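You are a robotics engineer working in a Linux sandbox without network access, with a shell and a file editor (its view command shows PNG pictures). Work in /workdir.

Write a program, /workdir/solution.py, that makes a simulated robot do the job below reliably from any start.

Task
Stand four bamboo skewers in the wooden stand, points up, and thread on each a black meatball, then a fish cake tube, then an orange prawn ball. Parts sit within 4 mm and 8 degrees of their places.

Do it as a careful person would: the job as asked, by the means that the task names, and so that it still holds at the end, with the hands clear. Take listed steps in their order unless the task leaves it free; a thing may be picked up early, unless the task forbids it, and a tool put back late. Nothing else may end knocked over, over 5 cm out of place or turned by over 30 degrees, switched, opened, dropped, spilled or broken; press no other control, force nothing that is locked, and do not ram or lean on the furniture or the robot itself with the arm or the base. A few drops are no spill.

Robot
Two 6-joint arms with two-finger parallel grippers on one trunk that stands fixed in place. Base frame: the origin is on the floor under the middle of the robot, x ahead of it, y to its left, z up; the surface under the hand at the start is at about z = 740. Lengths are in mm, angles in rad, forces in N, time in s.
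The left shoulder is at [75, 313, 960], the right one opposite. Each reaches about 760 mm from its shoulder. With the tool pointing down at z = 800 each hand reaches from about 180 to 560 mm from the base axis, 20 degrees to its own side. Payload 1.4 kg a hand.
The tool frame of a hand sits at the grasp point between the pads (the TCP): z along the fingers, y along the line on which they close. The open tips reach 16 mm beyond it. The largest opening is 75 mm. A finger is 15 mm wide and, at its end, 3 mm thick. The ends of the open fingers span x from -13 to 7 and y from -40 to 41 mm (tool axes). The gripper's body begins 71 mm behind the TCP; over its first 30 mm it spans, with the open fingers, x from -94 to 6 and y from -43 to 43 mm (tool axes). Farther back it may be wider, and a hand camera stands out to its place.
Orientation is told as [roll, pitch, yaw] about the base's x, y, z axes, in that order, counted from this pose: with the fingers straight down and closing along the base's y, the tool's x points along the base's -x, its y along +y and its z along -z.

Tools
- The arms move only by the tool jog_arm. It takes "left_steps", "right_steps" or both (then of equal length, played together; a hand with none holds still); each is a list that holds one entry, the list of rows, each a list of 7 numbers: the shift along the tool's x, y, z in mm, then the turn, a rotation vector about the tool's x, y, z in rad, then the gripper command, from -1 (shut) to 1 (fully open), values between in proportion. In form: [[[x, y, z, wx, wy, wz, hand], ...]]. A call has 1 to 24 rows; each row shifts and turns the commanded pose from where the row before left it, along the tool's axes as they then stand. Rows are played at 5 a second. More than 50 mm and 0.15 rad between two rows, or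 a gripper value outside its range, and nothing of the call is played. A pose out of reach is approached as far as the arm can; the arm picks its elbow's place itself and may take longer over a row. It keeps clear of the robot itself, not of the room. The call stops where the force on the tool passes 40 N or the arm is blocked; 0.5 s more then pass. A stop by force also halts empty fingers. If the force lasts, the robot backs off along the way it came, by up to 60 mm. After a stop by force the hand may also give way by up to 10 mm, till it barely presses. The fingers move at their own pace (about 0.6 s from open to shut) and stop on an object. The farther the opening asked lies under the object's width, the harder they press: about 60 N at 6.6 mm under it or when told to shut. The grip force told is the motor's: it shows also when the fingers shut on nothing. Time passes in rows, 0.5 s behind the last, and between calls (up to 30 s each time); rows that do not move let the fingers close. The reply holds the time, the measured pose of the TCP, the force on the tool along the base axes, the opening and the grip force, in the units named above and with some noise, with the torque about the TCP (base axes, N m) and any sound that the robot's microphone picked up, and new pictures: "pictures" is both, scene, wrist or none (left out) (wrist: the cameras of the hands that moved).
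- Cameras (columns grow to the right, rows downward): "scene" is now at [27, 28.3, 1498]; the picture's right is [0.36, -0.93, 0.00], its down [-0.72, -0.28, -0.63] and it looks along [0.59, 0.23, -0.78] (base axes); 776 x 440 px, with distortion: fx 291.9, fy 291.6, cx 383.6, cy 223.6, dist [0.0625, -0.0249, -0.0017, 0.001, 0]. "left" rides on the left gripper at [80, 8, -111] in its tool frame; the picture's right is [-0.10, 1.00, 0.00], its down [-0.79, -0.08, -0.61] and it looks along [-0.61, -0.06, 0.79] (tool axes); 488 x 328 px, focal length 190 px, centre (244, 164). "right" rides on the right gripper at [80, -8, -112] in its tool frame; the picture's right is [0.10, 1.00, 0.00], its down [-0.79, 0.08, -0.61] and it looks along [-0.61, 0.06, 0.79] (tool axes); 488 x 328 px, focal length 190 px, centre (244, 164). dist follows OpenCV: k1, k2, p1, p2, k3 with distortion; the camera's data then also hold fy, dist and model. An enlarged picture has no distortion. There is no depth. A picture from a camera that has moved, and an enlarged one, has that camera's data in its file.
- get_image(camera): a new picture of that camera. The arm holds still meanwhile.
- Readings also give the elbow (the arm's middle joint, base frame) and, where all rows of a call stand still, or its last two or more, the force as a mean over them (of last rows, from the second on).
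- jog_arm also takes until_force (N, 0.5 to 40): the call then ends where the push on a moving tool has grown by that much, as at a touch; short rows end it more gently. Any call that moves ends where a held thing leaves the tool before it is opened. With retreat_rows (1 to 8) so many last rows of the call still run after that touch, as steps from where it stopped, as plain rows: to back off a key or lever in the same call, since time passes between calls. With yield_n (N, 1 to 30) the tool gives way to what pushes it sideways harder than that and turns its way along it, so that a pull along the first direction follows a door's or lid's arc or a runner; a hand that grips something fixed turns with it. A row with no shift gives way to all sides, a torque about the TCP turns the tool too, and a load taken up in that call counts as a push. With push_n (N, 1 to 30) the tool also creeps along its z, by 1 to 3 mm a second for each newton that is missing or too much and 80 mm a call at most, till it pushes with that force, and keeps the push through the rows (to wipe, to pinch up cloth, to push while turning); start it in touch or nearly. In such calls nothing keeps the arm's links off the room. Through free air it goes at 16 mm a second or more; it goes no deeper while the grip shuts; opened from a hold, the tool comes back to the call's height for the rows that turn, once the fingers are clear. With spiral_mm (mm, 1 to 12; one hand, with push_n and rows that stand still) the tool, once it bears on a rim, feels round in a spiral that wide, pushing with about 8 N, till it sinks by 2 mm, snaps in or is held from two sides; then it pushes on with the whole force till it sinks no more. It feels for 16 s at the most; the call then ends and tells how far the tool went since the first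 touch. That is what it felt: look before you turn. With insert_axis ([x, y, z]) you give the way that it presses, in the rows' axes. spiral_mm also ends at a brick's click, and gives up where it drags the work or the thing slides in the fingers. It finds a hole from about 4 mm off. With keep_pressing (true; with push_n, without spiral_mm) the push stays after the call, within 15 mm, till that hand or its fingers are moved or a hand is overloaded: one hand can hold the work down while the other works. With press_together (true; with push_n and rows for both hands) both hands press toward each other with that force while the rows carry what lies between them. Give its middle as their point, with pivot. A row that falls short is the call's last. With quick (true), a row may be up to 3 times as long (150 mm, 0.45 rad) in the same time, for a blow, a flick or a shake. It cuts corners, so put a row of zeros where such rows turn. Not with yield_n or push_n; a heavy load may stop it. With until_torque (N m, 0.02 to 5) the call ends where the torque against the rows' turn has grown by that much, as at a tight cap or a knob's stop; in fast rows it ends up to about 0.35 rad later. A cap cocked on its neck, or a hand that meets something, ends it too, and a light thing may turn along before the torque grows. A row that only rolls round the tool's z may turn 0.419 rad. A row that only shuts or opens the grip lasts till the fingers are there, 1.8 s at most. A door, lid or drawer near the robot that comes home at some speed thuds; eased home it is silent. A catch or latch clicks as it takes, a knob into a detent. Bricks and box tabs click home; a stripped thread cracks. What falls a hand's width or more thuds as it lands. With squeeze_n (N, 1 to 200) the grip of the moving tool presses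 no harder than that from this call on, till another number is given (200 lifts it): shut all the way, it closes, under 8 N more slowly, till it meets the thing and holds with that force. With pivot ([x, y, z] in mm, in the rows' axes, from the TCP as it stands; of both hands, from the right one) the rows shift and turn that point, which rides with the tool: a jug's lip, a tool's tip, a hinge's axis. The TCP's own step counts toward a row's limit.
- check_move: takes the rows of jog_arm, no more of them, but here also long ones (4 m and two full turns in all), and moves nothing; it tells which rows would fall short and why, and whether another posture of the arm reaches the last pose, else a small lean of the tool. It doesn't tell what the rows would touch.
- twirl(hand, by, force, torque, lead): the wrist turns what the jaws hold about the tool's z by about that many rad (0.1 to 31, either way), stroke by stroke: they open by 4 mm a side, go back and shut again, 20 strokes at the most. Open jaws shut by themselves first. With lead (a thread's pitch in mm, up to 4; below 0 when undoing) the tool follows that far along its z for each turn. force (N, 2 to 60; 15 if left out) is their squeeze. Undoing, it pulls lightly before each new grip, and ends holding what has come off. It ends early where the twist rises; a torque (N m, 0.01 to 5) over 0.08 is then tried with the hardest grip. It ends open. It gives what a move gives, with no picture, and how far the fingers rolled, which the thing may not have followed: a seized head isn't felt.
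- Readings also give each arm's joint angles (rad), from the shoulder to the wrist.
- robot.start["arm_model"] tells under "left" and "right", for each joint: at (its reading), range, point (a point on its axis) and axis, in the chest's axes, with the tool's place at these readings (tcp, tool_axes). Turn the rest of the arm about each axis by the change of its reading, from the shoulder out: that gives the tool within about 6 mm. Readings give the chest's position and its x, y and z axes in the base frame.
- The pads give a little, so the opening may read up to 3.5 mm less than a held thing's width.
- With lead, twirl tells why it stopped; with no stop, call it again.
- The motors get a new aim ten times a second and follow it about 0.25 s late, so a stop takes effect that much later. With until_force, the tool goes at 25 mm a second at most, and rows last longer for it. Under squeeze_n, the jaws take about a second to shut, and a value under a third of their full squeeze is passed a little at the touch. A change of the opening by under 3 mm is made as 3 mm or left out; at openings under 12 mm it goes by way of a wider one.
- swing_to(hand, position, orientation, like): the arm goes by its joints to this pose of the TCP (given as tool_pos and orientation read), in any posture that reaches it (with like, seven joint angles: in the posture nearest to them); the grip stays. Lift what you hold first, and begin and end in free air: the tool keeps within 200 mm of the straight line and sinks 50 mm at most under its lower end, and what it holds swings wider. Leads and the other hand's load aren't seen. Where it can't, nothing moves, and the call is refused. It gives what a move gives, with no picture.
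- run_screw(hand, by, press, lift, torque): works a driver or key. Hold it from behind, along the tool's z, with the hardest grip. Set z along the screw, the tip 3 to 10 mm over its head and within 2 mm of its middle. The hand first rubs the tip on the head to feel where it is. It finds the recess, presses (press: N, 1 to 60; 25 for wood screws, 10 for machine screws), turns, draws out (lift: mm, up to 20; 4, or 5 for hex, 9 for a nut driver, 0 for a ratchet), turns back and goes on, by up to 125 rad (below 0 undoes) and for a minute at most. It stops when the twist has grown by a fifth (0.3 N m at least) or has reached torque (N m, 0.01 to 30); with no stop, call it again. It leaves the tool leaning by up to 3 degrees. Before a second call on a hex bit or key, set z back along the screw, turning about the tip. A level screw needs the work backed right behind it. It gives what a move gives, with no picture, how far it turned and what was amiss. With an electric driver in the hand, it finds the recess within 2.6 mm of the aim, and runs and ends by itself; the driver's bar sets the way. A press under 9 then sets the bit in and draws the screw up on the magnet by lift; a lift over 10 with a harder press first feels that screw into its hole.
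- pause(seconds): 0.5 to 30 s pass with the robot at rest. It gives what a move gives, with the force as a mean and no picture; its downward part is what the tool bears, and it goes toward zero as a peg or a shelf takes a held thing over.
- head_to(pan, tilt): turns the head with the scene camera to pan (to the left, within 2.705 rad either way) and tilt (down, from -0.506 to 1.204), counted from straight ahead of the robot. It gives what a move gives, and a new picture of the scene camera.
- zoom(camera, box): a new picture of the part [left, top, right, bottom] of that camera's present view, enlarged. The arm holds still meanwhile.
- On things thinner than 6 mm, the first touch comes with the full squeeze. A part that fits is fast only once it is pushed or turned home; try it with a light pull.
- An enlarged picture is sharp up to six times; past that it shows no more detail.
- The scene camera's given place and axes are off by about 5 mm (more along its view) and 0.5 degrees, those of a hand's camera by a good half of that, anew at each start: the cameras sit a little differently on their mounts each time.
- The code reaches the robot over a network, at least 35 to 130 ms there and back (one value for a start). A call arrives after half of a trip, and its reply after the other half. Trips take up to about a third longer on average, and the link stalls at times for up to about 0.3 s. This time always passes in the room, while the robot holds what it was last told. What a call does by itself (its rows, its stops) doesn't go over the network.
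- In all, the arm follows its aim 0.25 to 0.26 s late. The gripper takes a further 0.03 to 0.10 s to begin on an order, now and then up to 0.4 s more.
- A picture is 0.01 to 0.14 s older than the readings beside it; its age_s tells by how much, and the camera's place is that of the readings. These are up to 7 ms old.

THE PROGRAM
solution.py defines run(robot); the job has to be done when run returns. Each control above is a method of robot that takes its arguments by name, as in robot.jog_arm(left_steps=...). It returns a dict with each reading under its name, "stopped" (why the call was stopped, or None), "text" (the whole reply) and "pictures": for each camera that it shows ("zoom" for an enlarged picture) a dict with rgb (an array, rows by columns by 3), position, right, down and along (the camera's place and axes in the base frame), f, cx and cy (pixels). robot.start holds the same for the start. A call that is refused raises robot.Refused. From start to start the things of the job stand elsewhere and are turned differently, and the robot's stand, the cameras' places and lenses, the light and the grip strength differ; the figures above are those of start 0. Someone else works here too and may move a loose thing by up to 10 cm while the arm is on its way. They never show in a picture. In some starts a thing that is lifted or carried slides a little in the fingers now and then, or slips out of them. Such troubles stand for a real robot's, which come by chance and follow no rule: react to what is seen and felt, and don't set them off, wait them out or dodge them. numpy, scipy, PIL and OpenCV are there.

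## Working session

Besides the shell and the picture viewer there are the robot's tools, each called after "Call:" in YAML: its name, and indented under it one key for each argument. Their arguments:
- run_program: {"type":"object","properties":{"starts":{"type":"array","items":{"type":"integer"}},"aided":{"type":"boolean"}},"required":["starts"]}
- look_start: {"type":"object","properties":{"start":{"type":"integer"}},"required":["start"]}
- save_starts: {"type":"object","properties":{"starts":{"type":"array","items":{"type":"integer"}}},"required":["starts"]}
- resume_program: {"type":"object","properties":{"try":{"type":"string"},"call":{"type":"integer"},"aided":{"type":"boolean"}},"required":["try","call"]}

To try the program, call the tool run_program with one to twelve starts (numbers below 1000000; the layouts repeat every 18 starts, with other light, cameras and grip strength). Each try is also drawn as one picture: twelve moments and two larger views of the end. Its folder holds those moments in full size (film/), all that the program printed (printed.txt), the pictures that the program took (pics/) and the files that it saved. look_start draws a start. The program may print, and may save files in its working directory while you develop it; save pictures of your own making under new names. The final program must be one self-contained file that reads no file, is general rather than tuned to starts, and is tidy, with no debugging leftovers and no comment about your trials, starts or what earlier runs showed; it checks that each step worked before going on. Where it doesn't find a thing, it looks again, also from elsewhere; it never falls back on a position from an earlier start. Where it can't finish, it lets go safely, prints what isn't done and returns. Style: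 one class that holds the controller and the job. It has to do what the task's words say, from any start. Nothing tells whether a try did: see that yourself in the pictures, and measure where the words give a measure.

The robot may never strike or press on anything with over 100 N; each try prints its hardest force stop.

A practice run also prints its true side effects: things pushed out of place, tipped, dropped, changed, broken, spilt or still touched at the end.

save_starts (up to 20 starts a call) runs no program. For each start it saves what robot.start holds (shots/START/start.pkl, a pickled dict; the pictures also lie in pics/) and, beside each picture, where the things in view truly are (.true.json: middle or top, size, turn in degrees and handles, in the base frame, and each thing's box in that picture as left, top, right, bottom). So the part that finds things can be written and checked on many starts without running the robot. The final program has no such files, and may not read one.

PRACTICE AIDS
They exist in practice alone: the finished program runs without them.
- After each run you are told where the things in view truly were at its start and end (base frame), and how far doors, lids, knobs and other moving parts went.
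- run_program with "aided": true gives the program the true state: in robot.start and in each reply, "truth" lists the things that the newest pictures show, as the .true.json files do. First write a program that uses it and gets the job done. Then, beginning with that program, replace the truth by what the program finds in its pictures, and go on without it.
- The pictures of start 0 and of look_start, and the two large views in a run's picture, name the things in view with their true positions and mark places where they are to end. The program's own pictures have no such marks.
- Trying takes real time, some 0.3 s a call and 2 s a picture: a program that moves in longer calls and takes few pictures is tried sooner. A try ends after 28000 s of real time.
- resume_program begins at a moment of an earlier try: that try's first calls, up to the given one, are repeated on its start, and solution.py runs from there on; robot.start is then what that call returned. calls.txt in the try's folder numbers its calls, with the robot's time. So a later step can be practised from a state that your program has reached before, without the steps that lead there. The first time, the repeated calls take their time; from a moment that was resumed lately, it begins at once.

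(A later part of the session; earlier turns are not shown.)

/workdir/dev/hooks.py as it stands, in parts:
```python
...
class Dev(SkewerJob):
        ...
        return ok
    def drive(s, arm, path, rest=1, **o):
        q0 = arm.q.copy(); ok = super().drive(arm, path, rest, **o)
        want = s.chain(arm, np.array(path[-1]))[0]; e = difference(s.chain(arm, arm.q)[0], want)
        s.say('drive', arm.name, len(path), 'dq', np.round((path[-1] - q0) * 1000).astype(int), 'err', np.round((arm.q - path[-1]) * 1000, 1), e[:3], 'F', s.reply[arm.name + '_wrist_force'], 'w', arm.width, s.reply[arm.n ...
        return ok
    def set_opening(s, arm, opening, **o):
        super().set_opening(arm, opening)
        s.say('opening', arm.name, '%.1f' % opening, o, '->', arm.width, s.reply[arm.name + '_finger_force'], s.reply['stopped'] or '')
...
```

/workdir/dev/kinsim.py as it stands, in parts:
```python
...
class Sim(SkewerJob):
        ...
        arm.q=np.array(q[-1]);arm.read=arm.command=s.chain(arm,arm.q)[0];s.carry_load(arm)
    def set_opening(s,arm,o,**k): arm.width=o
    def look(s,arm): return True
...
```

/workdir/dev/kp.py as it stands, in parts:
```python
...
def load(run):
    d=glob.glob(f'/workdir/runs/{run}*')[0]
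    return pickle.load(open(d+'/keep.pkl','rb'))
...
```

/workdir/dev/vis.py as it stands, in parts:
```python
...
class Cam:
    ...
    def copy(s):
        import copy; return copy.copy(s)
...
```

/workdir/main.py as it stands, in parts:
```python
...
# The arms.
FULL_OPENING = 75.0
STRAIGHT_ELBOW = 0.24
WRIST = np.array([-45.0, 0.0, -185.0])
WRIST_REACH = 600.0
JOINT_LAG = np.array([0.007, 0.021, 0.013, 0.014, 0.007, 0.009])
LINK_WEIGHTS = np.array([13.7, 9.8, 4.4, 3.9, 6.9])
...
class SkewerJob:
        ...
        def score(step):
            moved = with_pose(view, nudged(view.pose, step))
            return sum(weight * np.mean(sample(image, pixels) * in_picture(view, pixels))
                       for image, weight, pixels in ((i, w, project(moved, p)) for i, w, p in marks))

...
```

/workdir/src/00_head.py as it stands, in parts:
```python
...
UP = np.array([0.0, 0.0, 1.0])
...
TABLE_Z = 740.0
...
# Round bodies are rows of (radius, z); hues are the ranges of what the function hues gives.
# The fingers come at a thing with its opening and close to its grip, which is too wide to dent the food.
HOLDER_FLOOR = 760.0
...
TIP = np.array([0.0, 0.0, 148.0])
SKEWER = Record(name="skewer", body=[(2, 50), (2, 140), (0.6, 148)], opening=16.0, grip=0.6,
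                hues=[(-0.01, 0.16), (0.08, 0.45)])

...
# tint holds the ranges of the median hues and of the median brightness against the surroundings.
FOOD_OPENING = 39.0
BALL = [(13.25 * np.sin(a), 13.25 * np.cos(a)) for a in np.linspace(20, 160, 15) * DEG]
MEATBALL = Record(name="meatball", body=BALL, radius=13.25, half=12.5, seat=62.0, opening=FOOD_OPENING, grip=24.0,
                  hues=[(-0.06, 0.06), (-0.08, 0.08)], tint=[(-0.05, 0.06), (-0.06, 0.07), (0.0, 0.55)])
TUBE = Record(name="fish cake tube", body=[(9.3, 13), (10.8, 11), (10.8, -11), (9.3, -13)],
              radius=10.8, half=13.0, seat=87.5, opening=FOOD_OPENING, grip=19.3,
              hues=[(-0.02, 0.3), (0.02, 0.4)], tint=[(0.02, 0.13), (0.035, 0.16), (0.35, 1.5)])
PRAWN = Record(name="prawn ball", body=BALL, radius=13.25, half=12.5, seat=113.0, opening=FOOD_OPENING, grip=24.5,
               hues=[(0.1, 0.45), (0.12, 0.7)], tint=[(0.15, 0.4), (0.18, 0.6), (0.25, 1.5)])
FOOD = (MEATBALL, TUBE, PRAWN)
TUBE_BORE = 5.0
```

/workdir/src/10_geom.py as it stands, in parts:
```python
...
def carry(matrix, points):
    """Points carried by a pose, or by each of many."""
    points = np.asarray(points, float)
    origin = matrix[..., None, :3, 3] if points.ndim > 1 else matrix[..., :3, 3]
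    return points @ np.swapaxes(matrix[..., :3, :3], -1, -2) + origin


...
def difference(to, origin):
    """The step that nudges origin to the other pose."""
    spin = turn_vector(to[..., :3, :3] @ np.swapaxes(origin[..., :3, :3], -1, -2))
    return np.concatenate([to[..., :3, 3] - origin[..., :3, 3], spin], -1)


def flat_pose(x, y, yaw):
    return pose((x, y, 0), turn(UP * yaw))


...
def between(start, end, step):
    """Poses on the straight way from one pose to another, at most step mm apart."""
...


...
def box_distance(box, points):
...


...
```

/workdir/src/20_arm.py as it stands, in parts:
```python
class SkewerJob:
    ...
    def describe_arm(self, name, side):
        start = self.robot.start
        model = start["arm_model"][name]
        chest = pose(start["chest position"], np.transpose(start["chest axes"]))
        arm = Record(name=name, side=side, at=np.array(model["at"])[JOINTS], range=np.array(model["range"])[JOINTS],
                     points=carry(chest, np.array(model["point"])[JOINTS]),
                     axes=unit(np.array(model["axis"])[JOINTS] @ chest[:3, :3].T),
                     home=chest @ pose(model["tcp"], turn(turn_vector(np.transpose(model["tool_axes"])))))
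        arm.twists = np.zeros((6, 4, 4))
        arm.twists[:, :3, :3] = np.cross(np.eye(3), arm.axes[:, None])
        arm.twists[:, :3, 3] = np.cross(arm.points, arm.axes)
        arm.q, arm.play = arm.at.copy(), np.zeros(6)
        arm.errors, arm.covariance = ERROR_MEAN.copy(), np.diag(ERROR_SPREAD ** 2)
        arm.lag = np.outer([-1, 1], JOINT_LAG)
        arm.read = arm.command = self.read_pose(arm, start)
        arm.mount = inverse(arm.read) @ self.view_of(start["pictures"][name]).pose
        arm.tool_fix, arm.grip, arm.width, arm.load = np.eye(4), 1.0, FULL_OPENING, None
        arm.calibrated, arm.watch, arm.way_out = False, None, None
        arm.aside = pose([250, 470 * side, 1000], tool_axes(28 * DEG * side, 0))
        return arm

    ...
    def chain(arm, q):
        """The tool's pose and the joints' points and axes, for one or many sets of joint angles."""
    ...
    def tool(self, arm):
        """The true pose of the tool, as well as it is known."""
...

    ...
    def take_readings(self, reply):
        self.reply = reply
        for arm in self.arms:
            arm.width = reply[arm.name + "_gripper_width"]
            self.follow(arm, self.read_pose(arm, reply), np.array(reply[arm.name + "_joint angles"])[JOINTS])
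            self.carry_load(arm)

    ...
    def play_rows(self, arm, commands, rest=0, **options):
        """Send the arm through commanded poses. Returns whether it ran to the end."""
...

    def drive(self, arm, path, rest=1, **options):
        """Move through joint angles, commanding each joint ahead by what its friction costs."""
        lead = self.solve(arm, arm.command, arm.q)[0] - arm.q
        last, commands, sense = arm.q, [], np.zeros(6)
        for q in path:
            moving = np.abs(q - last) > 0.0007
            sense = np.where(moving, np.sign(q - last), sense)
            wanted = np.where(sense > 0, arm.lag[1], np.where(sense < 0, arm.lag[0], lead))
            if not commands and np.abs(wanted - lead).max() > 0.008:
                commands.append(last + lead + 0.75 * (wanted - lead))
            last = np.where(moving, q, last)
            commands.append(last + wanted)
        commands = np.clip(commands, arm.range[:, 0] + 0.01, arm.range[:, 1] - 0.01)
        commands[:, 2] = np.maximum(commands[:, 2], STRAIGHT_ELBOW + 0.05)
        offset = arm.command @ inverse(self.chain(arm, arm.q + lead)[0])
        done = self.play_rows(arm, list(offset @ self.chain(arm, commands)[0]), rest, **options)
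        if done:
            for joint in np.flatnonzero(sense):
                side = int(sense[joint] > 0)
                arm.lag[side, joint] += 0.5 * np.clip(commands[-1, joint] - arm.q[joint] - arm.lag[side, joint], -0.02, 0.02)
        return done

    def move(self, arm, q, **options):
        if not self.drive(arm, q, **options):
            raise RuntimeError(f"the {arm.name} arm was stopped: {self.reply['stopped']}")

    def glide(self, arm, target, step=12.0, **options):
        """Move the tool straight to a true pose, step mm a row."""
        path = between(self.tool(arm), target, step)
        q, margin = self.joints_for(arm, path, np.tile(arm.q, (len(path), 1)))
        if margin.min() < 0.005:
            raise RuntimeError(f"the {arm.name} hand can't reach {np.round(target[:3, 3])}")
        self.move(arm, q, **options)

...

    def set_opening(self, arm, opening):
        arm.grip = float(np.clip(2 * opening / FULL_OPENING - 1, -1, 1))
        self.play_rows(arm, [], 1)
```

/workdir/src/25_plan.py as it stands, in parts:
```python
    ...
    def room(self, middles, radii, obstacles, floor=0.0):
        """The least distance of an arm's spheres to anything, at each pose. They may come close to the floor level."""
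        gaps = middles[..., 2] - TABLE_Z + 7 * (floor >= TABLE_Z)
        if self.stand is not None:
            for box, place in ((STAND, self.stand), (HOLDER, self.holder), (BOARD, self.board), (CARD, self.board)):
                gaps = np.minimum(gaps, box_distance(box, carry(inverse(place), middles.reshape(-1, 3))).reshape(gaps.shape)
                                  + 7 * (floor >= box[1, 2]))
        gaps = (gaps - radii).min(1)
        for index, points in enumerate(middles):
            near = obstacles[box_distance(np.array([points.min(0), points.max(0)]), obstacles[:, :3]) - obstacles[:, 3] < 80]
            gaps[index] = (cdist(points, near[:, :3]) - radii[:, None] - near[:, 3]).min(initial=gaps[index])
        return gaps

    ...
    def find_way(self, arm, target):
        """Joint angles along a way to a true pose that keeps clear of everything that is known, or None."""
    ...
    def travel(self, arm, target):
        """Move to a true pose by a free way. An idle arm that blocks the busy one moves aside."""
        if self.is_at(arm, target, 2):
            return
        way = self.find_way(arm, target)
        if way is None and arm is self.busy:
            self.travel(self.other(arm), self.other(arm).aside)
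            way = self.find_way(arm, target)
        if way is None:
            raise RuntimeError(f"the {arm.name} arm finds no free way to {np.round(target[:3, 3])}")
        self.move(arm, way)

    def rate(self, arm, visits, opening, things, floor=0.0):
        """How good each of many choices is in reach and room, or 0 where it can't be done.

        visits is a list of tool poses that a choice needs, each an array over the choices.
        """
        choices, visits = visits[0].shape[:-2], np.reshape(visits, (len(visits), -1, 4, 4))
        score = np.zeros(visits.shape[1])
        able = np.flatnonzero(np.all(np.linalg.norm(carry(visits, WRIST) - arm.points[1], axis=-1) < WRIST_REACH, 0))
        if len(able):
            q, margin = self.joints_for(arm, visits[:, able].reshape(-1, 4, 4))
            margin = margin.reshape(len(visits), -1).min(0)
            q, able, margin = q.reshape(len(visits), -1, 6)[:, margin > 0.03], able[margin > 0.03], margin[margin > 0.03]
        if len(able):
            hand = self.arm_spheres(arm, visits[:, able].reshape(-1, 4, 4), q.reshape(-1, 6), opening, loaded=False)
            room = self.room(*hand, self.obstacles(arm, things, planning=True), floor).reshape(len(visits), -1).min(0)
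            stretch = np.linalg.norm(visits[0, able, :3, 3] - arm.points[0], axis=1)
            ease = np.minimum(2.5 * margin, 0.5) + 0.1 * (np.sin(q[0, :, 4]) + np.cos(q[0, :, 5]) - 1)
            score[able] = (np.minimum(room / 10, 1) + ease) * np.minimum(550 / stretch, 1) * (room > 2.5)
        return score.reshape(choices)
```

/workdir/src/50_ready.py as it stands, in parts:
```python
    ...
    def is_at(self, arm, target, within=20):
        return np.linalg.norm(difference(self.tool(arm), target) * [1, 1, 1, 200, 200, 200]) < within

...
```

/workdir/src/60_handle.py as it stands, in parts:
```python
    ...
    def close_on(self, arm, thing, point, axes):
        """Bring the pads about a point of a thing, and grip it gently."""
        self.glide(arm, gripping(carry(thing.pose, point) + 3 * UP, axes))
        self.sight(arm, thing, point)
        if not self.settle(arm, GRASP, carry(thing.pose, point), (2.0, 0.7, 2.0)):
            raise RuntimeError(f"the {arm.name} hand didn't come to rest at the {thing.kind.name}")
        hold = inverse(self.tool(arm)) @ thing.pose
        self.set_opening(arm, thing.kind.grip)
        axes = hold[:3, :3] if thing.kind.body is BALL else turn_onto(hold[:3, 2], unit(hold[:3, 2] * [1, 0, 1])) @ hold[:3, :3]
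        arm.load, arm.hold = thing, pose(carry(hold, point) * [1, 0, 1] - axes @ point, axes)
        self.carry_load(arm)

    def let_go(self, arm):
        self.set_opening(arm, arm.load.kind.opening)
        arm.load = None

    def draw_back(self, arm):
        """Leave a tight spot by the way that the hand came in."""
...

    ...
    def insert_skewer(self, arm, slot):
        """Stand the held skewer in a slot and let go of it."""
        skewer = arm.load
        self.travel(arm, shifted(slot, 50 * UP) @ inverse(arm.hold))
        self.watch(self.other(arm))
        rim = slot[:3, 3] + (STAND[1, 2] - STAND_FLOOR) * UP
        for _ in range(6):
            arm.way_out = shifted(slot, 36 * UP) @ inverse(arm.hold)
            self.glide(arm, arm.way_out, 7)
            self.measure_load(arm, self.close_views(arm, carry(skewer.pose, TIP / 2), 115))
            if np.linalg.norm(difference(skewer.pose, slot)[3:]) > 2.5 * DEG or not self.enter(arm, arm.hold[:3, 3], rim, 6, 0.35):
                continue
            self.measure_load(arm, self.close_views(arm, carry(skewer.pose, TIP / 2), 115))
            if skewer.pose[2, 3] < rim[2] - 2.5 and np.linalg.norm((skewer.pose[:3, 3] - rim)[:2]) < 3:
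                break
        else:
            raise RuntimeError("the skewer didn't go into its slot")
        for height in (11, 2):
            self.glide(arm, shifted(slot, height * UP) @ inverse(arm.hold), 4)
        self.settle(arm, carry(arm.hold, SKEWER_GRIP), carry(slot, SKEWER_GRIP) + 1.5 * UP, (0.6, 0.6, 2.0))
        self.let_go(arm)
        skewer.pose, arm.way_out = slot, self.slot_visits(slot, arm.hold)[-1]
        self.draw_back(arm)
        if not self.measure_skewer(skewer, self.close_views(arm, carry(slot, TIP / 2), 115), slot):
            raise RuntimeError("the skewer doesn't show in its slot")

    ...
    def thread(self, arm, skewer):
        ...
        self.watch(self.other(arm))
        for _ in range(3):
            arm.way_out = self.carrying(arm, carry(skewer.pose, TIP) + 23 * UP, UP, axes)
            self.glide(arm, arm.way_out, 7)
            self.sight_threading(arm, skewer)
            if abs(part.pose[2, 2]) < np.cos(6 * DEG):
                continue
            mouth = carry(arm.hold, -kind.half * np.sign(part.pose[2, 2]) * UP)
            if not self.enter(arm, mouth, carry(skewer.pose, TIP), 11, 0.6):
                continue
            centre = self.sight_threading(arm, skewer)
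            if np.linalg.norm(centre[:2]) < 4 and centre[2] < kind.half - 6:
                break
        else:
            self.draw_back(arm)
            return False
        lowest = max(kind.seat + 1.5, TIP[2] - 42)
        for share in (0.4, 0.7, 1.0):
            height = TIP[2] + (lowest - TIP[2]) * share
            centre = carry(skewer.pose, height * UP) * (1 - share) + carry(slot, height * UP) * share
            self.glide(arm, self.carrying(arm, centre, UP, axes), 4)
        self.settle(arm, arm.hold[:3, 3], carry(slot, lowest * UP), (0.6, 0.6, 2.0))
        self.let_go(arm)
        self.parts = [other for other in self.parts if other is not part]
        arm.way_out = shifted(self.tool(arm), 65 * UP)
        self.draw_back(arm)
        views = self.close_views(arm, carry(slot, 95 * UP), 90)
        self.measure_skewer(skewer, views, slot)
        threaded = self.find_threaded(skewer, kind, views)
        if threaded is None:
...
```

```bash
cd /workdir && python3 - <<'E'
import re
def sub(f,a,b,n=1):
    s=open(f).read(); assert s.count(a)>=1,(f,a); s=s.replace(a,b) if n==0 else s.replace(a,b,n); open(f,'w').write(s)
h='src/00_head.py'
sub(h,"# The fingers come at a thing with its opening and close to its grip, which is too wide to dent the food.",
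      "# The fingers come at a thing with its opening and close towards its grip, no harder than its squeeze (N).")
sub(h,"opening=16.0, grip=0.6,\n","opening=16.0, grip=0.0, squeeze=15.0,\n")
sub(h,"""MEATBALL = Record(name="meatball", body=BALL, radius=13.25, half=12.5, seat=62.0, opening=FOOD_OPENING, grip=24.0,
""","""MEATBALL = Record(name="meatball", body=BALL, radius=13.25, half=12.5, seat=62.0,
                  opening=FOOD_OPENING, grip=24.0, squeeze=FOOD_SQUEEZE,
""")
sub(h,"""              radius=10.8, half=13.0, seat=87.5, opening=FOOD_OPENING, grip=19.3,
""","""              radius=10.8, half=13.0, seat=87.5, opening=FOOD_OPENING, grip=19.0, squeeze=FOOD_SQUEEZE,
""")
sub(h,"""PRAWN = Record(name="prawn ball", body=BALL, radius=13.25, half=12.5, seat=113.0, opening=FOOD_OPENING, grip=24.5,
""","""PRAWN = Record(name="prawn ball", body=BALL, radius=13.25, half=12.5, seat=113.0,
               opening=FOOD_OPENING, grip=24.0, squeeze=FOOD_SQUEEZE,
""")
sub(h,"FOOD_OPENING = 39.0\n","FOOD_OPENING = 39.0\nFOOD_SQUEEZE = 1.5\n")
sub(h,"FULL_OPENING = 75.0\n","FULL_OPENING = 75.0\nFULL_SQUEEZE = 200.0\nLEAST_HOLD = 0.5\nTRUNK = np.array([[-300.0, -420.0, 0.0], [178.0, 420.0, 865.0]])\n")
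a='src/20_arm.py'
sub(a,"""    def set_opening(self, arm, opening):
        arm.grip = float(np.clip(2 * opening / FULL_OPENING - 1, -1, 1))
        self.play_rows(arm, [], 1)
""","""    def set_opening(self, arm, opening, squeeze=FULL_SQUEEZE):
        arm.grip = float(np.clip(2 * opening / FULL_OPENING - 1, -1, 1))
        for _ in range(3):
            self.play_rows(arm, [], 1, squeeze_n=squeeze)
            if abs(arm.width - opening) < 1.5 or (arm.width > opening and self.feels_load(arm)):
                break

    def feels_load(self, arm):
        return self.reply[arm.name + "_finger_force"] > LEAST_HOLD
""")
sub(a,"""                arm.lag[side, joint] += 0.5 * np.clip(commands[-1, joint] - arm.q[joint] - arm.lag[side, joint], -0.02, 0.02)
""","""                surplus = commands[-1, joint] - arm.q[joint] - arm.lag[side, joint]
                arm.lag[side, joint] += 0.35 * np.clip(surplus, -0.012, 0.012)
""")
sub(a,"""    def move(self, arm, q, **options):
        if not self.drive(arm, q, **options):
            raise RuntimeError(f"the {arm.name} arm was stopped: {self.reply['stopped']}")
""","""    def move(self, arm, path):
        \"\"\"Drive along a path, and go on where it is told that the load is gone while the fingers still feel it.\"\"\"
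        for _ in range(3):
            if self.drive(arm, path):
                return
            if "left the tool" not in (self.reply["stopped"] or "") or not self.feels_load(arm):
                break
            path = path[np.linalg.norm(path - arm.q, axis=1).argmin():]
        raise RuntimeError(f"the {arm.name} arm was stopped ({self.reply['stopped']})")
""")
sub(a,"def drive(self, arm, path, rest=1, **options):","def drive(self, arm, path):")
sub(a,"list(offset @ self.chain(arm, commands)[0]), rest, **options)","list(offset @ self.chain(arm, commands)[0]), 1)")
sub(a,"def glide(self, arm, target, step=12.0, **options):","def glide(self, arm, target, step=12.0):")
sub(a,"""        path = between(self.tool(arm), target, step)
""","""        arm.aim, path = target, between(self.tool(arm), target, step)
""")
sub(a,"self.move(arm, q, **options)","self.move(arm, q)")
sub(a,"arm.calibrated, arm.watch, arm.way_out = False, None, None","arm.calibrated, arm.watch, arm.way_out, arm.aim, arm.shunned = False, None, None, None, []")
p='src/25_plan.py'
sub(p,"""        gaps = middles[..., 2] - TABLE_Z + 7 * (floor >= TABLE_Z)
""","""        gaps = np.minimum(middles[..., 2] - TABLE_Z + 7 * (floor >= TABLE_Z), box_distance(TRUNK, middles))
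""")
sub(p,"""        way = self.find_way(arm, target)
        if way is None and arm is self.busy:""","""        arm.aim, way = target, self.find_way(arm, target)
        if way is None and arm is self.busy:""")
sub(p,"""        return score.reshape(choices)
""","""        for shunned in arm.shunned:
            score[pose_gap(visits, shunned).min(0) < 35] *= 0.6
        return score.reshape(choices)

""")
sub('src/10_geom.py',"def flat_pose(",'''def pose_gap(a, b):
    """How far poses are apart, with a turn counted by the way that it takes the wrist."""
    shape = np.broadcast_shapes(a.shape, b.shape)
    step = difference(*(np.broadcast_to(matrix, shape).reshape(-1, 4, 4) for matrix in (a, b)))
    return np.linalg.norm(step * [1, 1, 1, 200, 200, 200], axis=-1).reshape(shape[:-2])


def flat_pose(''')
sub('src/50_ready.py',"return np.linalg.norm(difference(self.tool(arm), target) * [1, 1, 1, 200, 200, 200]) < within","return pose_gap(self.tool(arm), target) < within")
g='src/60_handle.py'
sub(g,"self.set_opening(arm, thing.kind.grip)\n","""self.set_opening(arm, thing.kind.grip, thing.kind.squeeze)
""")
sub(g,"self.set_opening(arm, arm.load.kind.opening)\n","self.set_opening(arm, arm.load.kind.opening, arm.load.kind.squeeze)\n")
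sub(g,"(2.0, 0.7, 2.0)","(2.0, 1.0, 2.0)")
sub(g,"rim, 6, 0.35)","rim, 6, 0.7)")
sub(g,"1.5 * UP, (0.6, 0.6, 2.0))","1.5 * UP, (1.0, 1.0, 2.0), tries=4)")
sub(g,"carry(skewer.pose, TIP), 11, 0.6)","carry(skewer.pose, TIP), 11, 1.0)")
sub(g,"carry(slot, lowest * UP), (0.6, 0.6, 2.0))","carry(slot, lowest * UP), (1.0, 1.0, 2.0), tries=4)")
j='src/70_job.py'
sub(j,"""        for arm in self.arms:
            self.draw_back(arm)
""","""        if self.busy.aim is not None:
            self.busy.shunned.append(self.busy.aim)
        for arm in self.arms:
            self.draw_back(arm)
""")
d='dev/hooks.py'
sub(d,"""    def drive(s, arm, path, rest=1, **o):
        q0 = arm.q.copy(); ok = super().drive(arm, path, rest, **o)""","""    def drive(s, arm, path):
        q0 = arm.q.copy(); ok = super().drive(arm, path)""")
sub(d,"""    def set_opening(s, arm, opening, **o):
        super().set_opening(arm, opening)""","""    def set_opening(s, arm, opening, *o):
        super().set_opening(arm, opening, *o)""")
sub('dev/kinsim.py',"def set_opening(s,arm,o,**k)","def set_opening(s,arm,o,*k)")
E
dev/build.sh dev/hooks.py && (timeout 550 python3 dev/kinsim.py 0 4 5 6 7 9 > /tmp/k1.txt 2>&1 & timeout 550 python3 dev/kinsim.py 11 12 14 15 16 17 > /tmp/k2.txt 2>&1; wait; cat /tmp/k1.txt /tmp/k2.txt)
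```

```text
0 31s y0 110 n 12 MOVE Rp[-98,-129](5,20) down(313,49,lean 0) Lm[-32,292](14,35) Lm[66,326](15,35) Lm[36,196](0,35) Lm[-169,193](24,35) Lf[77,264](8,35) Lf[135,338](15,35) Lf[151,72](-23,35) Lf[178,127](-6,35) Lp[-163,-60](-44,35) Rp[-114,-235](30,50) Rp[-108,-182](12,40) Rp[-102,-11](3,30)
4 38s y0 -40 n 12 MOVE Lm[-98,250](-3,20) down(352,-19,lean 0) Rm[-124,20](43,35) Lm[54,224](-13,35) Lm[-71,168](-26,35) Lm[-18,308](-4,45) Lf[79,302](-4,35) Lf[116,344](0,35) Rf[98,-61](21,35) Lf[105,90](-37,45) Rp[14,-199](8,35) Rp[-110,-232](5,35) Rp[-124,-146](21,35) Rp[-39,-165](14,35)
5 31s y0 60 n 12 MOVE Lm[-141,124](38,-24) down(292,-59,lean 0) Lm[-66,283](6,35) Lm[-184,-119](-57,35) Lm[-6,214](-3,35) Lm[-16,266](3,35) Lf[82,223](-1,35) Lf[162,322](8,35) Rf[120,-69](28,35) Lf[176,-15](-47,45) Lp[-124,-84](-47,35) Lp[-129,-27](-42,35) Rp[-114,-149](34,35) Rp[-135,-246](22,35)
6 23s y0 60 n 12 Lm[-139,185](-11,35) Lm[55,332](11,35) Lm[-60,269](4,35) Lm[-61,214](-4,35) Lf[72,233](0,35) Lf[212,229](-1,40) Lf[207,61](-28,45) Lf[223,-21](-10,50) Lp[-129,9](-38,35) Lp[-77,-202](-76,35) Rp[-14,-222](18,35) Rp[-129,-247](21,35)
7 26s y0 60 n 12 MOVE Lm[-98,221](-3,20) down(472,221,lean 0) Lm[-4,161](-10,35) Lm[-63,302](9,35) Lm[-134,62](-32,35) Lm[24,337](12,35) Lf[68,231](-1,35) Lf[140,205](-3,35) Lf[165,303](6,35) Lf[187,-55](-38,50) Lp[-131,-79](-48,35) Rp[2,-283](10,40) Rp[-110,-245](20,35) Rp[-101,-151](-2,30)
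9 35s y0 -40 n 12 MOVE Rp[-134,-246](0,-24) down(352,19,lean 0) Lm[20,318](-2,35) Lm[-31,209](-18,35) Lm[-133,305](-7,35) Lm[-79,260](-13,45) Lf[75,261](-9,35) Lf[170,312](-2,35) Lf[218,124](-18,50) Rf[216,-8](21,50) Rp[-129,-118](26,35) Rp[-139,-70](34,35) Rp[-124,59](47,35) Rp[13,-179](10,35)
11 32s y0 60 n 12 MOVE Rp[-98,-124](0,25) down(293,59,lean 0) MOVE Lm[-148,175](38,-14) down(292,-59,lean 0) Lm[62,300](7,35) Lm[-117,230](-1,35) Lm[-84,124](-19,35) Lm[-184,-119](-57,35) Lf[93,250](1,35) Lf[136,1](-47,35) Rf[139,-64](28,35) Lf[223,292](-7,45) Lp[-183,0](-45,35) Lp[-113,-68](-21,35) Rp[-128,-198](29,35) Rp[38,-285](9,35)
12 33s y0 60 n 12 MOVE Lm[-137,14](38,-4) down(352,-19,lean 0) MOVE Rp[-119,-253](16,-9) down(292,59,lean 0) Lm[-131,262](4,35) Lm[-124,-79](-47,35) Lm[2,309](9,35) Lm[-139,73](-31,35) Lf[98,212](-63,35) Lf[98,254](1,35) Lf[178,341](9,35) Lf[169,-54](-50,45) Lp[-184,0](-45,35) Lp[-125,-162](-66,35) Rp[-46,-203](22,35) Rp[34,-149](61,35)
14 42s y0 -40 n 12 MOVE Rp[-98,-119](0,20) down(289,58,lean 0) MOVE Lm[-98,114](0,25) down(293,-59,lean 0) MOVE Rp[-142,-204](16,-24) down(472,-201,lean 0) Rm[-128,45](46,35) Rm[-183,-19](45,35) Lm[-18,342](0,35) Rm[-125,206](93,40) Lf[86,251](-10,35) Rf[90,-58](21,30) Lf[156,167](-16,35) Lf[222,270](-6,45) Lp[-187,98](-46,35) Lp[-126,-51](-53,35) Lp[-77,-35](-23,35) Rp[-4,-161](13,35)
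15 25s y0 -40 n 12 MOVE Lm[-137,332](5,45) down(450,121,lean 0) Lm[43,164](-20,35) Lm[-26,161](-24,35) Lm[28,210](-16,35) Rm[-104,39](-4,30) Lf[89,344](0,35) Lf[141,222](-11,35) Lf[124,87](-25,35) Lf[149,131](-20,45) Lp[-139,-20](-52,35) Rp[56,-282](-2,35) Rp[-52,-182](12,35) Rp[3,-164](12,35)
16 35s y0 -40 n 12 MOVE Lm[-140,59](-130,45) down(349,-18,lean 0) MOVE Rp[-148,-300](16,50) down(469,-201,lean 0) Rm[-136,103](52,35) Rm[-127,21](44,35) Rm[-121,181](80,35) Lm[-64,286](-8,45) Lf[78,337](0,35) Rf[78,-137](-10,35) Rf[136,-10](48,35) Lf[218,262](-6,45) Lp[-134,-90](-56,35) Rp[-7,-161](13,35) Rp[-37,-284](-3,35) Rp[-104,-193](0,35)
17 31s y0 60 n 12 MOVE Rp[-111,-156](14,45) down(349,18,lean 0) MOVE Rp[-149,-111](0,45) down(291,57,lean 0) Lm[-122,236](0,35) Lm[13,274](4,35) Lm[-75,184](-9,35) Lm[-127,52](-32,35) Lf[73,226](-1,35) Lf[105,114](-13,35) Lf[212,312](6,40) Rf[164,-67](26,40) Lp[-185,-2](-46,35) Lp[-127,-41](-44,35) Lp[-134,-172](-79,35) Rp[-128,-285](14,35)Traceback (most recent call last):
  File "<stdin>", line 20, in <module>
  File "<stdin>", line 3, in sub
AssertionError: ('src/00_head.py', 'FULL_OPENING = 75.0\n')
```

```bash
cd /workdir && cat > dev/ed.py <<'E'
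def sub(f,a,b,n=1):
    f=f if '/' in f else '/workdir/src/'+f+'.py'
    s=open(f).read()
    if s.count(a)<1: print('MISSING',f,a[:70]); return
    open(f,'w').write(s.replace(a,b) if n==0 else s.replace(a,b,n))
E
python3 - <<'E'
import sys; sys.path.insert(0,'dev')
from ed import sub
h='src/01_const.py'
sub(h,"FULL_OPENING = 75.0\n","FULL_OPENING = 75.0\nFULL_SQUEEZE = 200.0\nLEAST_HOLD = 0.5\nTRUNK = np.array([[-300.0, -420.0, 0.0], [178.0, 420.0, 865.0]])\n")
a='src/20_arm.py'
sub(a,"""    def set_opening(self, arm, opening):
        arm.grip = float(np.clip(2 * opening / FULL_OPENING - 1, -1, 1))
        self.play_rows(arm, [], 1)
""","""    def set_opening(self, arm, opening, squeeze=FULL_SQUEEZE):
        arm.grip = float(np.clip(2 * opening / FULL_OPENING - 1, -1, 1))
        for _ in range(3):
            self.play_rows(arm, [], 1, squeeze_n=squeeze)
            if abs(arm.width - opening) < 1.5 or (arm.width > opening and self.feels_load(arm)):
                break

    def feels_load(self, arm):
        return self.reply[arm.name + "_finger_force"] > LEAST_HOLD
""")
sub(a,"""                arm.lag[side, joint] += 0.5 * np.clip(commands[-1, joint] - arm.q[joint] - arm.lag[side, joint], -0.02, 0.02)
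""","""                surplus = commands[-1, joint] - arm.q[joint] - arm.lag[side, joint]
                arm.lag[side, joint] += 0.35 * np.clip(surplus, -0.012, 0.012)
""")
sub(a,"""    def move(self, arm, q, **options):
        if not self.drive(arm, q, **options):
            raise RuntimeError(f"the {arm.name} arm was stopped: {self.reply['stopped']}")
""","""    def move(self, arm, path):
        \"\"\"Drive along a path, and go on where it is told that the load is gone while the fingers still feel it.\"\"\"
        for _ in range(3):
            if self.drive(arm, path):
                return
            if "left the tool" not in (self.reply["stopped"] or "") or not self.feels_load(arm):
                break
            path = path[np.linalg.norm(path - arm.q, axis=1).argmin():]
        raise RuntimeError(f"the {arm.name} arm was stopped ({self.reply['stopped']})")
""")
sub(a,"def drive(self, arm, path, rest=1, **options):","def drive(self, arm, path):")
sub(a,"list(offset @ self.chain(arm, commands)[0]), rest, **options)","list(offset @ self.chain(arm, commands)[0]), 1)")
sub(a,"def glide(self, arm, target, step=12.0, **options):","def glide(self, arm, target, step=12.0):")
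sub(a,"""        path = between(self.tool(arm), target, step)
""","""        arm.aim, path = target, between(self.tool(arm), target, step)
""")
sub(a,"self.move(arm, q, **options)","self.move(arm, q)")
sub(a,"arm.calibrated, arm.watch, arm.way_out = False, None, None","arm.calibrated, arm.watch, arm.way_out, arm.aim, arm.shunned = False, None, None, None, []")
p='src/25_plan.py'
sub(p,"""        gaps = middles[..., 2] - TABLE_Z + 7 * (floor >= TABLE_Z)
""","""        gaps = np.minimum(middles[..., 2] - TABLE_Z + 7 * (floor >= TABLE_Z), box_distance(TRUNK, middles))
""")
sub(p,"""        way = self.find_way(arm, target)
        if way is None and arm is self.busy:""","""        arm.aim, way = target, self.find_way(arm, target)
        if way is None and arm is self.busy:""")
sub(p,"""        return score.reshape(choices)
""","""        for shunned in arm.shunned:
            score[pose_gap(visits, shunned).min(0) < 35] *= 0.6
        return score.reshape(choices)

""")
sub('src/10_geom.py',"def flat_pose(",'''def pose_gap(a, b):
    """How far poses are apart, with a turn counted by the way that it takes the wrist."""
    shape = np.broadcast_shapes(a.shape, b.shape)
    step = difference(*(np.broadcast_to(matrix, shape).reshape(-1, 4, 4) for matrix in (a, b)))
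    return np.linalg.norm(step * [1, 1, 1, 200, 200, 200], axis=-1).reshape(shape[:-2])


def flat_pose(''')
sub('src/50_ready.py',"return np.linalg.norm(difference(self.tool(arm), target) * [1, 1, 1, 200, 200, 200]) < within","return pose_gap(self.tool(arm), target) < within")
g='src/60_handle.py'
sub(g,"self.set_opening(arm, thing.kind.grip)\n","""self.set_opening(arm, thing.kind.grip, thing.kind.squeeze)
""")
sub(g,"self.set_opening(arm, arm.load.kind.opening)\n","self.set_opening(arm, arm.load.kind.opening, arm.load.kind.squeeze)\n")
sub(g,"(2.0, 0.7, 2.0)","(2.0, 1.0, 2.0)")
sub(g,"rim, 6, 0.35)","rim, 6, 0.7)")
sub(g,"1.5 * UP, (0.6, 0.6, 2.0))","1.5 * UP, (1.0, 1.0, 2.0), tries=4)")
sub(g,"carry(skewer.pose, TIP), 11, 0.6)","carry(skewer.pose, TIP), 11, 1.0)")
sub(g,"carry(slot, lowest * UP), (0.6, 0.6, 2.0))","carry(slot, lowest * UP), (1.0, 1.0, 2.0), tries=4)")
j='src/70_job.py'
sub(j,"""        for arm in self.arms:
            self.draw_back(arm)
""","""        if self.busy.aim is not None:
            self.busy.shunned.append(self.busy.aim)
        for arm in self.arms:
            self.draw_back(arm)
""")
d='dev/hooks.py'
sub(d,"""    def drive(s, arm, path, rest=1, **o):
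        q0 = arm.q.copy(); ok = super().drive(arm, path, rest, **o)""","""    def drive(s, arm, path):
        q0 = arm.q.copy(); ok = super().drive(arm, path)""")
sub(d,"""    def set_opening(s, arm, opening, **o):
        super().set_opening(arm, opening)""","""    def set_opening(s, arm, opening, *o):
        super().set_opening(arm, opening, *o)""")
sub('dev/kinsim.py',"def set_opening(s,arm,o,**k)","def set_opening(s,arm,o,*k)")
E
dev/build.sh dev/hooks.py && (timeout 550 python3 dev/kinsim.py 0 4 5 6 7 9 > /tmp/k1.txt 2>&1 & timeout 550 python3 dev/kinsim.py 11 12 14 15 16 17 > /tmp/k2.txt 2>&1; wait; cat /tmp/k1.txt /tmp/k2.txt | sed -E 's/ [LR][mfp]\[[^ ]*//g')
```

```text
0 31s y0 110 n 12 MOVE down(313,49,lean 0)
4 32s y0 -40 n 12 MOVE down(352,-19,lean 0)
5 29s y0 60 n 12 MOVE down(292,-59,lean 0)
6 24s y0 60 n 12
7 26s y0 60 n 12 MOVE down(472,221,lean 0)
9 28s y0 -40 n 12 MOVE down(352,19,lean 0)
11 30s y0 60 n 12 MOVE down(293,59,lean 0) MOVE down(292,-59,lean 0)
12 32s y0 60 n 12 MOVE down(352,-19,lean 0) MOVE down(292,59,lean 0)
14 40s y0 -40 n 12 MOVE down(289,58,lean 0) MOVE down(293,-59,lean 0) MOVE down(472,-201,lean 0)
15 28s y0 -40 n 12 MOVE down(450,121,lean 8)
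16 32s y0 -40 n 12 MOVE down(349,-18,lean 0) MOVE down(472,-201,lean 24) MOVE down(472,-200,lean 0)
17 22s y0 60 n 12 MOVE down(349,18,lean 0) MOVE down(291,57,lean 9)
```

Call:
run_program:
  starts: [6,16,0,9]
  aided: true

```text
start 6: the program ran to its end; ended at 1030 s after 630 calls; force stops 0; side effects: none; picture: runs/018_start6/film.png
truly, at the start (base frame, mm): bamboo skewer middle [662.0, -120.0, 834.0], turned -90.0 degrees; pierced meatball middle [416.0, 274.0, 762.0], turned 7.0 degrees; fish cake tube middle [684.0, 121.0, 763.0], turned -120.0 degrees; pierced prawn ball middle [400.0, -142.0, 762.0], turned 157.0 degrees; bamboo skewer middle [662.0, -160.0, 834.0], turned -90.0 degrees; pierced meatball middle [532.0, 392.0, 762.0], turned -157.0 degrees; fish cake tube middle [549.0, 293.0, 763.0], turned -68.0 degrees; pierced prawn ball middle [348.0, 69.0, 752.0], turned 29.0 degrees; bamboo skewer middle [662.0, -200.0, 834.0], turned -90.0 degrees; pierced meatball middle [417.0, 329.0, 762.0], turned -162.0 degrees; fish cake tube middle [700.0, 39.0, 763.0], turned -96.0 degrees; pierced prawn ball middle [348.0, -187.0, 752.0], turned 17.0 degrees; bamboo skewer middle [662.0, -240.0, 834.0], turned -90.0 degrees; pierced meatball middle [338.0, 245.0, 752.0], turned -160.0 degrees; fish cake tube middle [689.0, 289.0, 763.0], turned -40.0 degrees; pierced prawn ball middle [463.0, -162.0, 762.0], turned 153.0 degrees
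truly, at the end (base frame, mm): bamboo skewer middle [400.0, -18.0, 836.0], turned -156.0 degrees; pierced meatball middle [443.0, 7.0, 824.0], turned -61.0 degrees; fish cake tube middle [441.0, 10.0, 849.0], turned -165.0 degrees; pierced prawn ball middle [400.0, -142.0, 762.0], turned 157.0 degrees; bamboo skewer middle [443.0, 7.0, 836.0], turned -156.0 degrees; pierced meatball middle [536.0, 42.0, 824.0], turned 101.0 degrees; fish cake tube middle [537.0, 40.0, 849.0], turned -160.0 degrees; pierced prawn ball middle [537.0, 40.0, 875.0], turned -18.0 degrees; bamboo skewer middle [492.0, 19.0, 836.0], turned -156.0 degrees; pierced meatball middle [492.0, 20.0, 824.0], turned 125.0 degrees; fish cake tube middle [399.0, -19.0, 849.0], turned -67.0 degrees; pierced prawn ball middle [348.0, -187.0, 752.0], turned 17.0 degrees; bamboo skewer middle [537.0, 42.0, 836.0], turned -156.0 degrees; pierced meatball middle [399.0, -17.0, 824.0], turned -117.0 degrees; fish cake tube middle [492.0, 16.0, 849.0], turned -119.0 degrees; pierced prawn ball middle [463.0, -162.0, 762.0], turned 153.0 degrees
Looking again, as the left arm was stopped (None).
Looking again, as the left arm was stopped (None).
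Looking again, as no further meatball was found.
Looking again, as the meatball is no longer where it was seen.
Looking again, as no further skewer is within reach.
Looking again, as no further meatball was found.
clock 1030 calls 630 pics 346 cpu 326

start 16: the program ran to its end; ended at 1084 s after 719 calls; force stops 0; side effects: sk cake1 broken; sk cake3 broken; picture: runs/018_start16/film.png
truly, at the start (base frame, mm): bamboo skewer middle [662.0, -220.0, 834.0], turned -90.0 degrees; pierced meatball middle [337.0, 19.0, 753.0], turned -147.0 degrees; fish cake tube middle [555.0, -177.0, 763.0], turned -66.0 degrees; pierced prawn ball middle [440.0, -324.0, 762.0], turned 122.0 degrees; bamboo skewer middle [662.0, -260.0, 834.0], turned -90.0 degrees; pierced meatball middle [341.0, 63.0, 752.0], turned 85.0 degrees; fish cake tube middle [555.0, 297.0, 763.0], turned 42.0 degrees; pierced prawn ball middle [373.0, -233.0, 752.0], turned -170.0 degrees; bamboo skewer middle [662.0, -300.0, 834.0], turned -90.0 degrees; pierced meatball middle [356.0, 141.0, 752.0], turned -178.0 degrees; fish cake tube middle [613.0, -50.0, 763.0], turned -3.0 degrees; pierced prawn ball middle [329.0, -340.0, 753.0], turned 125.0 degrees; bamboo skewer middle [662.0, -340.0, 834.0], turned -90.0 degrees; pierced meatball middle [413.0, 246.0, 762.0], turned 77.0 degrees; fish cake tube middle [695.0, 222.0, 763.0], turned 136.0 degrees; pierced prawn ball middle [343.0, -130.0, 752.0], turned 10.0 degrees
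truly, at the end (base frame, mm): bamboo skewer middle [477.0, -115.0, 836.0], turned -94.0 degrees; pierced meatball middle [477.0, -15.0, 824.0], turned 41.0 degrees; fish cake tube middle [478.0, -16.0, 849.0], turned -99.0 degrees; pierced prawn ball middle [440.0, -324.0, 762.0], turned 122.0 degrees; bamboo skewer middle [477.0, -65.0, 836.0], turned -90.0 degrees; pierced meatball middle [478.0, 34.0, 824.0], turned 109.0 degrees; fish cake tube middle [478.0, 35.0, 849.0], turned 4.0 degrees; pierced prawn ball middle [373.0, -233.0, 752.0], turned -170.0 degrees; bamboo skewer middle [477.0, -15.0, 836.0], turned -91.0 degrees; pierced meatball middle [477.0, -65.0, 824.0], turned 96.0 degrees; fish cake tube middle [477.0, -66.0, 849.0], turned -45.0 degrees; pierced prawn ball middle [469.0, -194.0, 762.0], turned -113.0 degrees; bamboo skewer middle [478.0, 35.0, 836.0], turned -90.0 degrees; pierced meatball middle [478.0, -115.0, 824.0], turned 77.0 degrees; fish cake tube middle [686.0, 224.0, 763.0], turned 129.0 degrees; pierced prawn ball middle [343.0, -130.0, 752.0], turned 10.0 degrees
Looking again, as the left arm was stopped (stopped in row 6 (left hand): the held thing left the tool; the commanded pose is now the measured one).
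Looking again, as the left arm was stopped (stopped in row 6 (left hand): the held thing left the tool; the commanded pose is now the measured one).
Looking again, as no further fish cake tube was found.
Looking again, as no further fish cake tube was found.
Looking again, as no further fish cake tube was found.
Looking again, as no further fish cake tube was found.
clock 1084 calls 719 pics 388 cpu 308

start 0: the program ran to its end; ended at 763 s after 584 calls; force stops 0; side effects: sk black2 broken; sk black3 broken; picture: runs/018_start0/film.png
truly, at the start (base frame, mm): bamboo skewer middle [662.0, -70.0, 834.0], turned -90.0 degrees; pierced meatball middle [543.0, 436.0, 762.0], turned -56.0 degrees; fish cake tube middle [655.0, 237.0, 763.0], turned -42.0 degrees; pierced prawn ball middle [369.0, -72.0, 752.0], turned -72.0 degrees; bamboo skewer middle [662.0, -110.0, 834.0], turned -90.0 degrees; pierced meatball middle [445.0, 402.0, 762.0], turned -11.0 degrees; fish cake tube middle [554.0, 374.0, 763.0], turned -69.0 degrees; pierced prawn ball middle [363.0, -125.0, 752.0], turned 166.0 degrees; bamboo skewer middle [662.0, -150.0, 834.0], turned -90.0 degrees; pierced meatball middle [308.0, 303.0, 752.0], turned -160.0 degrees; fish cake tube middle [628.0, 182.0, 763.0], turned 49.0 degrees; pierced prawn ball middle [375.0, 99.0, 752.0], turned -7.0 degrees; bamboo skewer middle [662.0, -190.0, 834.0], turned -90.0 degrees; pierced meatball middle [513.0, 306.0, 762.0], turned -142.0 degrees; fish cake tube middle [612.0, 448.0, 763.0], turned 129.0 degrees; pierced prawn ball middle [379.0, -19.0, 752.0], turned -126.0 degrees
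truly, at the end (base frame, mm): bamboo skewer middle [477.0, 35.0, 836.0], turned -95.0 degrees; pierced meatball middle [476.0, 185.0, 824.0], turned -88.0 degrees; fish cake tube middle [655.0, 237.0, 763.0], turned -42.0 degrees; pierced prawn ball middle [369.0, -72.0, 752.0], turned -72.0 degrees; bamboo skewer middle [476.0, 85.0, 836.0], turned -90.0 degrees; pierced meatball middle [476.0, 135.0, 824.0], turned -36.0 degrees; fish cake tube middle [554.0, 374.0, 763.0], turned -69.0 degrees; pierced prawn ball middle [363.0, -125.0, 752.0], turned 166.0 degrees; bamboo skewer middle [476.0, 135.0, 836.0], turned -90.0 degrees; pierced meatball middle [226.0, 340.0, 752.0], turned -85.0 degrees; fish cake tube middle [628.0, 182.0, 763.0], turned 49.0 degrees; pierced prawn ball middle [375.0, 99.0, 752.0], turned -7.0 degrees; bamboo skewer middle [477.0, 185.0, 836.0], turned -89.0 degrees; pierced meatball middle [310.0, -47.0, 752.0], turned 173.0 degrees; fish cake tube middle [612.0, 448.0, 763.0], turned 129.0 degrees; pierced prawn ball middle [351.0, 11.0, 752.0], turned -174.0 degrees
Looking again, as the meatball doesn't show in the left hand.
Looking again, as the meatball is no longer where it was seen.
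Looking again, as the left arm was stopped (stopped in row 1 (left hand): the held thing left the tool; the commanded pose is now the measured one).
Looking again, as the meatball is no longer where it was seen.
Looking again, as the meatball is no longer where it was seen.
Looking again, as the meatball doesn't show in the left hand.
clock 763 calls 584 pics 349 cpu 140

start 9: the program ran to its end; ended at 845 s after 666 calls; force stops 0; side effects: none; picture: runs/018_start9/film.png
truly, at the start (base frame, mm): bamboo skewer middle [662.0, -220.0, 834.0], turned -90.0 degrees; pierced meatball middle [446.0, 169.0, 762.0], turned -175.0 degrees; fish cake tube middle [695.0, 84.0, 763.0], turned 162.0 degrees; pierced prawn ball middle [338.0, -110.0, 752.0], turned -49.0 degrees; bamboo skewer middle [662.0, -260.0, 834.0], turned -90.0 degrees; pierced meatball middle [398.0, 220.0, 762.0], turned 179.0 degrees; fish cake tube middle [552.0, 221.0, 763.0], turned -53.0 degrees; pierced prawn ball middle [490.0, -219.0, 762.0], turned -117.0 degrees; bamboo skewer middle [662.0, -300.0, 834.0], turned -90.0 degrees; pierced meatball middle [497.0, 278.0, 762.0], turned -171.0 degrees; fish cake tube middle [693.0, -48.0, 763.0], turned -83.0 degrees; pierced prawn ball middle [348.0, -158.0, 752.0], turned 19.0 degrees; bamboo skewer middle [662.0, -340.0, 834.0], turned -90.0 degrees; pierced meatball middle [344.0, 265.0, 752.0], turned 89.0 degrees; fish cake tube middle [647.0, 272.0, 763.0], turned 78.0 degrees; pierced prawn ball middle [343.0, -286.0, 753.0], turned -163.0 degrees
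truly, at the end (base frame, mm): bamboo skewer middle [477.0, -115.0, 836.0], turned -91.0 degrees; pierced meatball middle [476.0, -65.0, 824.0], turned 128.0 degrees; fish cake tube middle [476.0, -66.0, 849.0], turned 163.0 degrees; pierced prawn ball middle [478.0, -115.0, 875.0], turned -60.0 degrees; bamboo skewer middle [477.0, -65.0, 836.0], turned -91.0 degrees; pierced meatball middle [477.0, 34.0, 824.0], turned 159.0 degrees; fish cake tube middle [477.0, 34.0, 849.0], turned -69.0 degrees; pierced prawn ball middle [478.0, 35.0, 875.0], turned -113.0 degrees; bamboo skewer middle [478.0, -15.0, 836.0], turned -90.0 degrees; pierced meatball middle [478.0, -16.0, 824.0], turned 178.0 degrees; fish cake tube middle [477.0, -116.0, 849.0], turned -84.0 degrees; pierced prawn ball middle [478.0, -65.0, 875.0], turned 11.0 degrees; bamboo skewer middle [477.0, 35.0, 836.0], turned -90.0 degrees; pierced meatball middle [477.0, -115.0, 824.0], turned 112.0 degrees; fish cake tube middle [477.0, -14.0, 849.0], turned 58.0 degrees; pierced prawn ball middle [477.0, -15.0, 875.0], turned 141.0 degrees
clock 845 calls 666 pics 314 cpu 59
```

```bash
cd /workdir && for s in 6 16 0; do echo "== $s"; grep -n "RAISE\|TEXT" runs/018_start$s/log.txt | cut -c1-200; done
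```

```text
== 6
379: 305.0 c243    TEXT stopped in row 1 (left hand): the held thing left the tool; the commanded pose is now the measured one
441: 344.9 c274    TEXT stopped in row 1 (left hand): the held thing left the tool; the commanded pose is now the measured one
630: 467.9 c372    TEXT stopped in row 1 (left hand): the held thing left the tool; the commanded pose is now the measured one
694: 505.4 c403    TEXT stopped in row 1 (left hand): the held thing left the tool; the commanded pose is now the measured one
864: 611.4 c486    RAISE the left arm was stopped (None)
891: 653.8 c506     RAISE the left arm was stopped (None)
967: 837.5 c569   RAISE the meatball is no longer where it was seen
1006: 911.2 c599   RAISE no further skewer is within reach
== 16
90:  93.1 c70     TEXT stopped in row 1 (left hand): the held thing left the tool; the commanded pose is now the measured one
478: 403.5 c319    TEXT stopped in row 1 (right hand): the held thing left the tool; the commanded pose is now the measured one
546: 443.0 c353    TEXT stopped in row 1 (right hand): the held thing left the tool; the commanded pose is now the measured one
608: 482.8 c385    TEXT stopped in row 1 (right hand): the held thing left the tool; the commanded pose is now the measured one
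673: 524.3 c417    TEXT stopped in row 1 (left hand): the held thing left the tool; the commanded pose is now the measured one
784: 592.3 c474    TEXT stopped in row 6 (left hand): the held thing left the tool; the commanded pose is now the measured one
786: 592.3 c474    RAISE the left arm was stopped (stopped in row 6 (left hand): the held thing left the tool; the commanded pose is now the measured one)
836: 636.4 c505    TEXT stopped in row 1 (right hand): the held thing left the tool; the commanded pose is now the measured one
969: 722.2 c575    TEXT stopped in row 6 (left hand): the held thing left the tool; the commanded pose is now the measured one
971: 722.2 c575    RAISE the left arm was stopped (stopped in row 6 (left hand): the held thing left the tool; the commanded pose is now the measured one)
== 0
498: 395.5 c306    TEXT stopped in row 1 (left hand): the held thing left the tool; the commanded pose is now the measured one
504: 397.7 c308   RAISE the meatball doesn't show in the left hand
548: 445.4 c348   RAISE the meatball is no longer where it was seen
602: 503.8 c393    TEXT stopped in row 1 (left hand): the held thing left the tool; the commanded pose is now the measured one
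604: 503.8 c393    RAISE the left arm was stopped (stopped in row 1 (left hand): the held thing left the tool; the commanded pose is now the measured one)
740: 646.1 c502   RAISE the meatball is no longer where it was seen
783: 695.6 c542   RAISE the meatball is no longer where it was seen
841: 751.6 c581   RAISE the meatball doesn't show in the left hand
```

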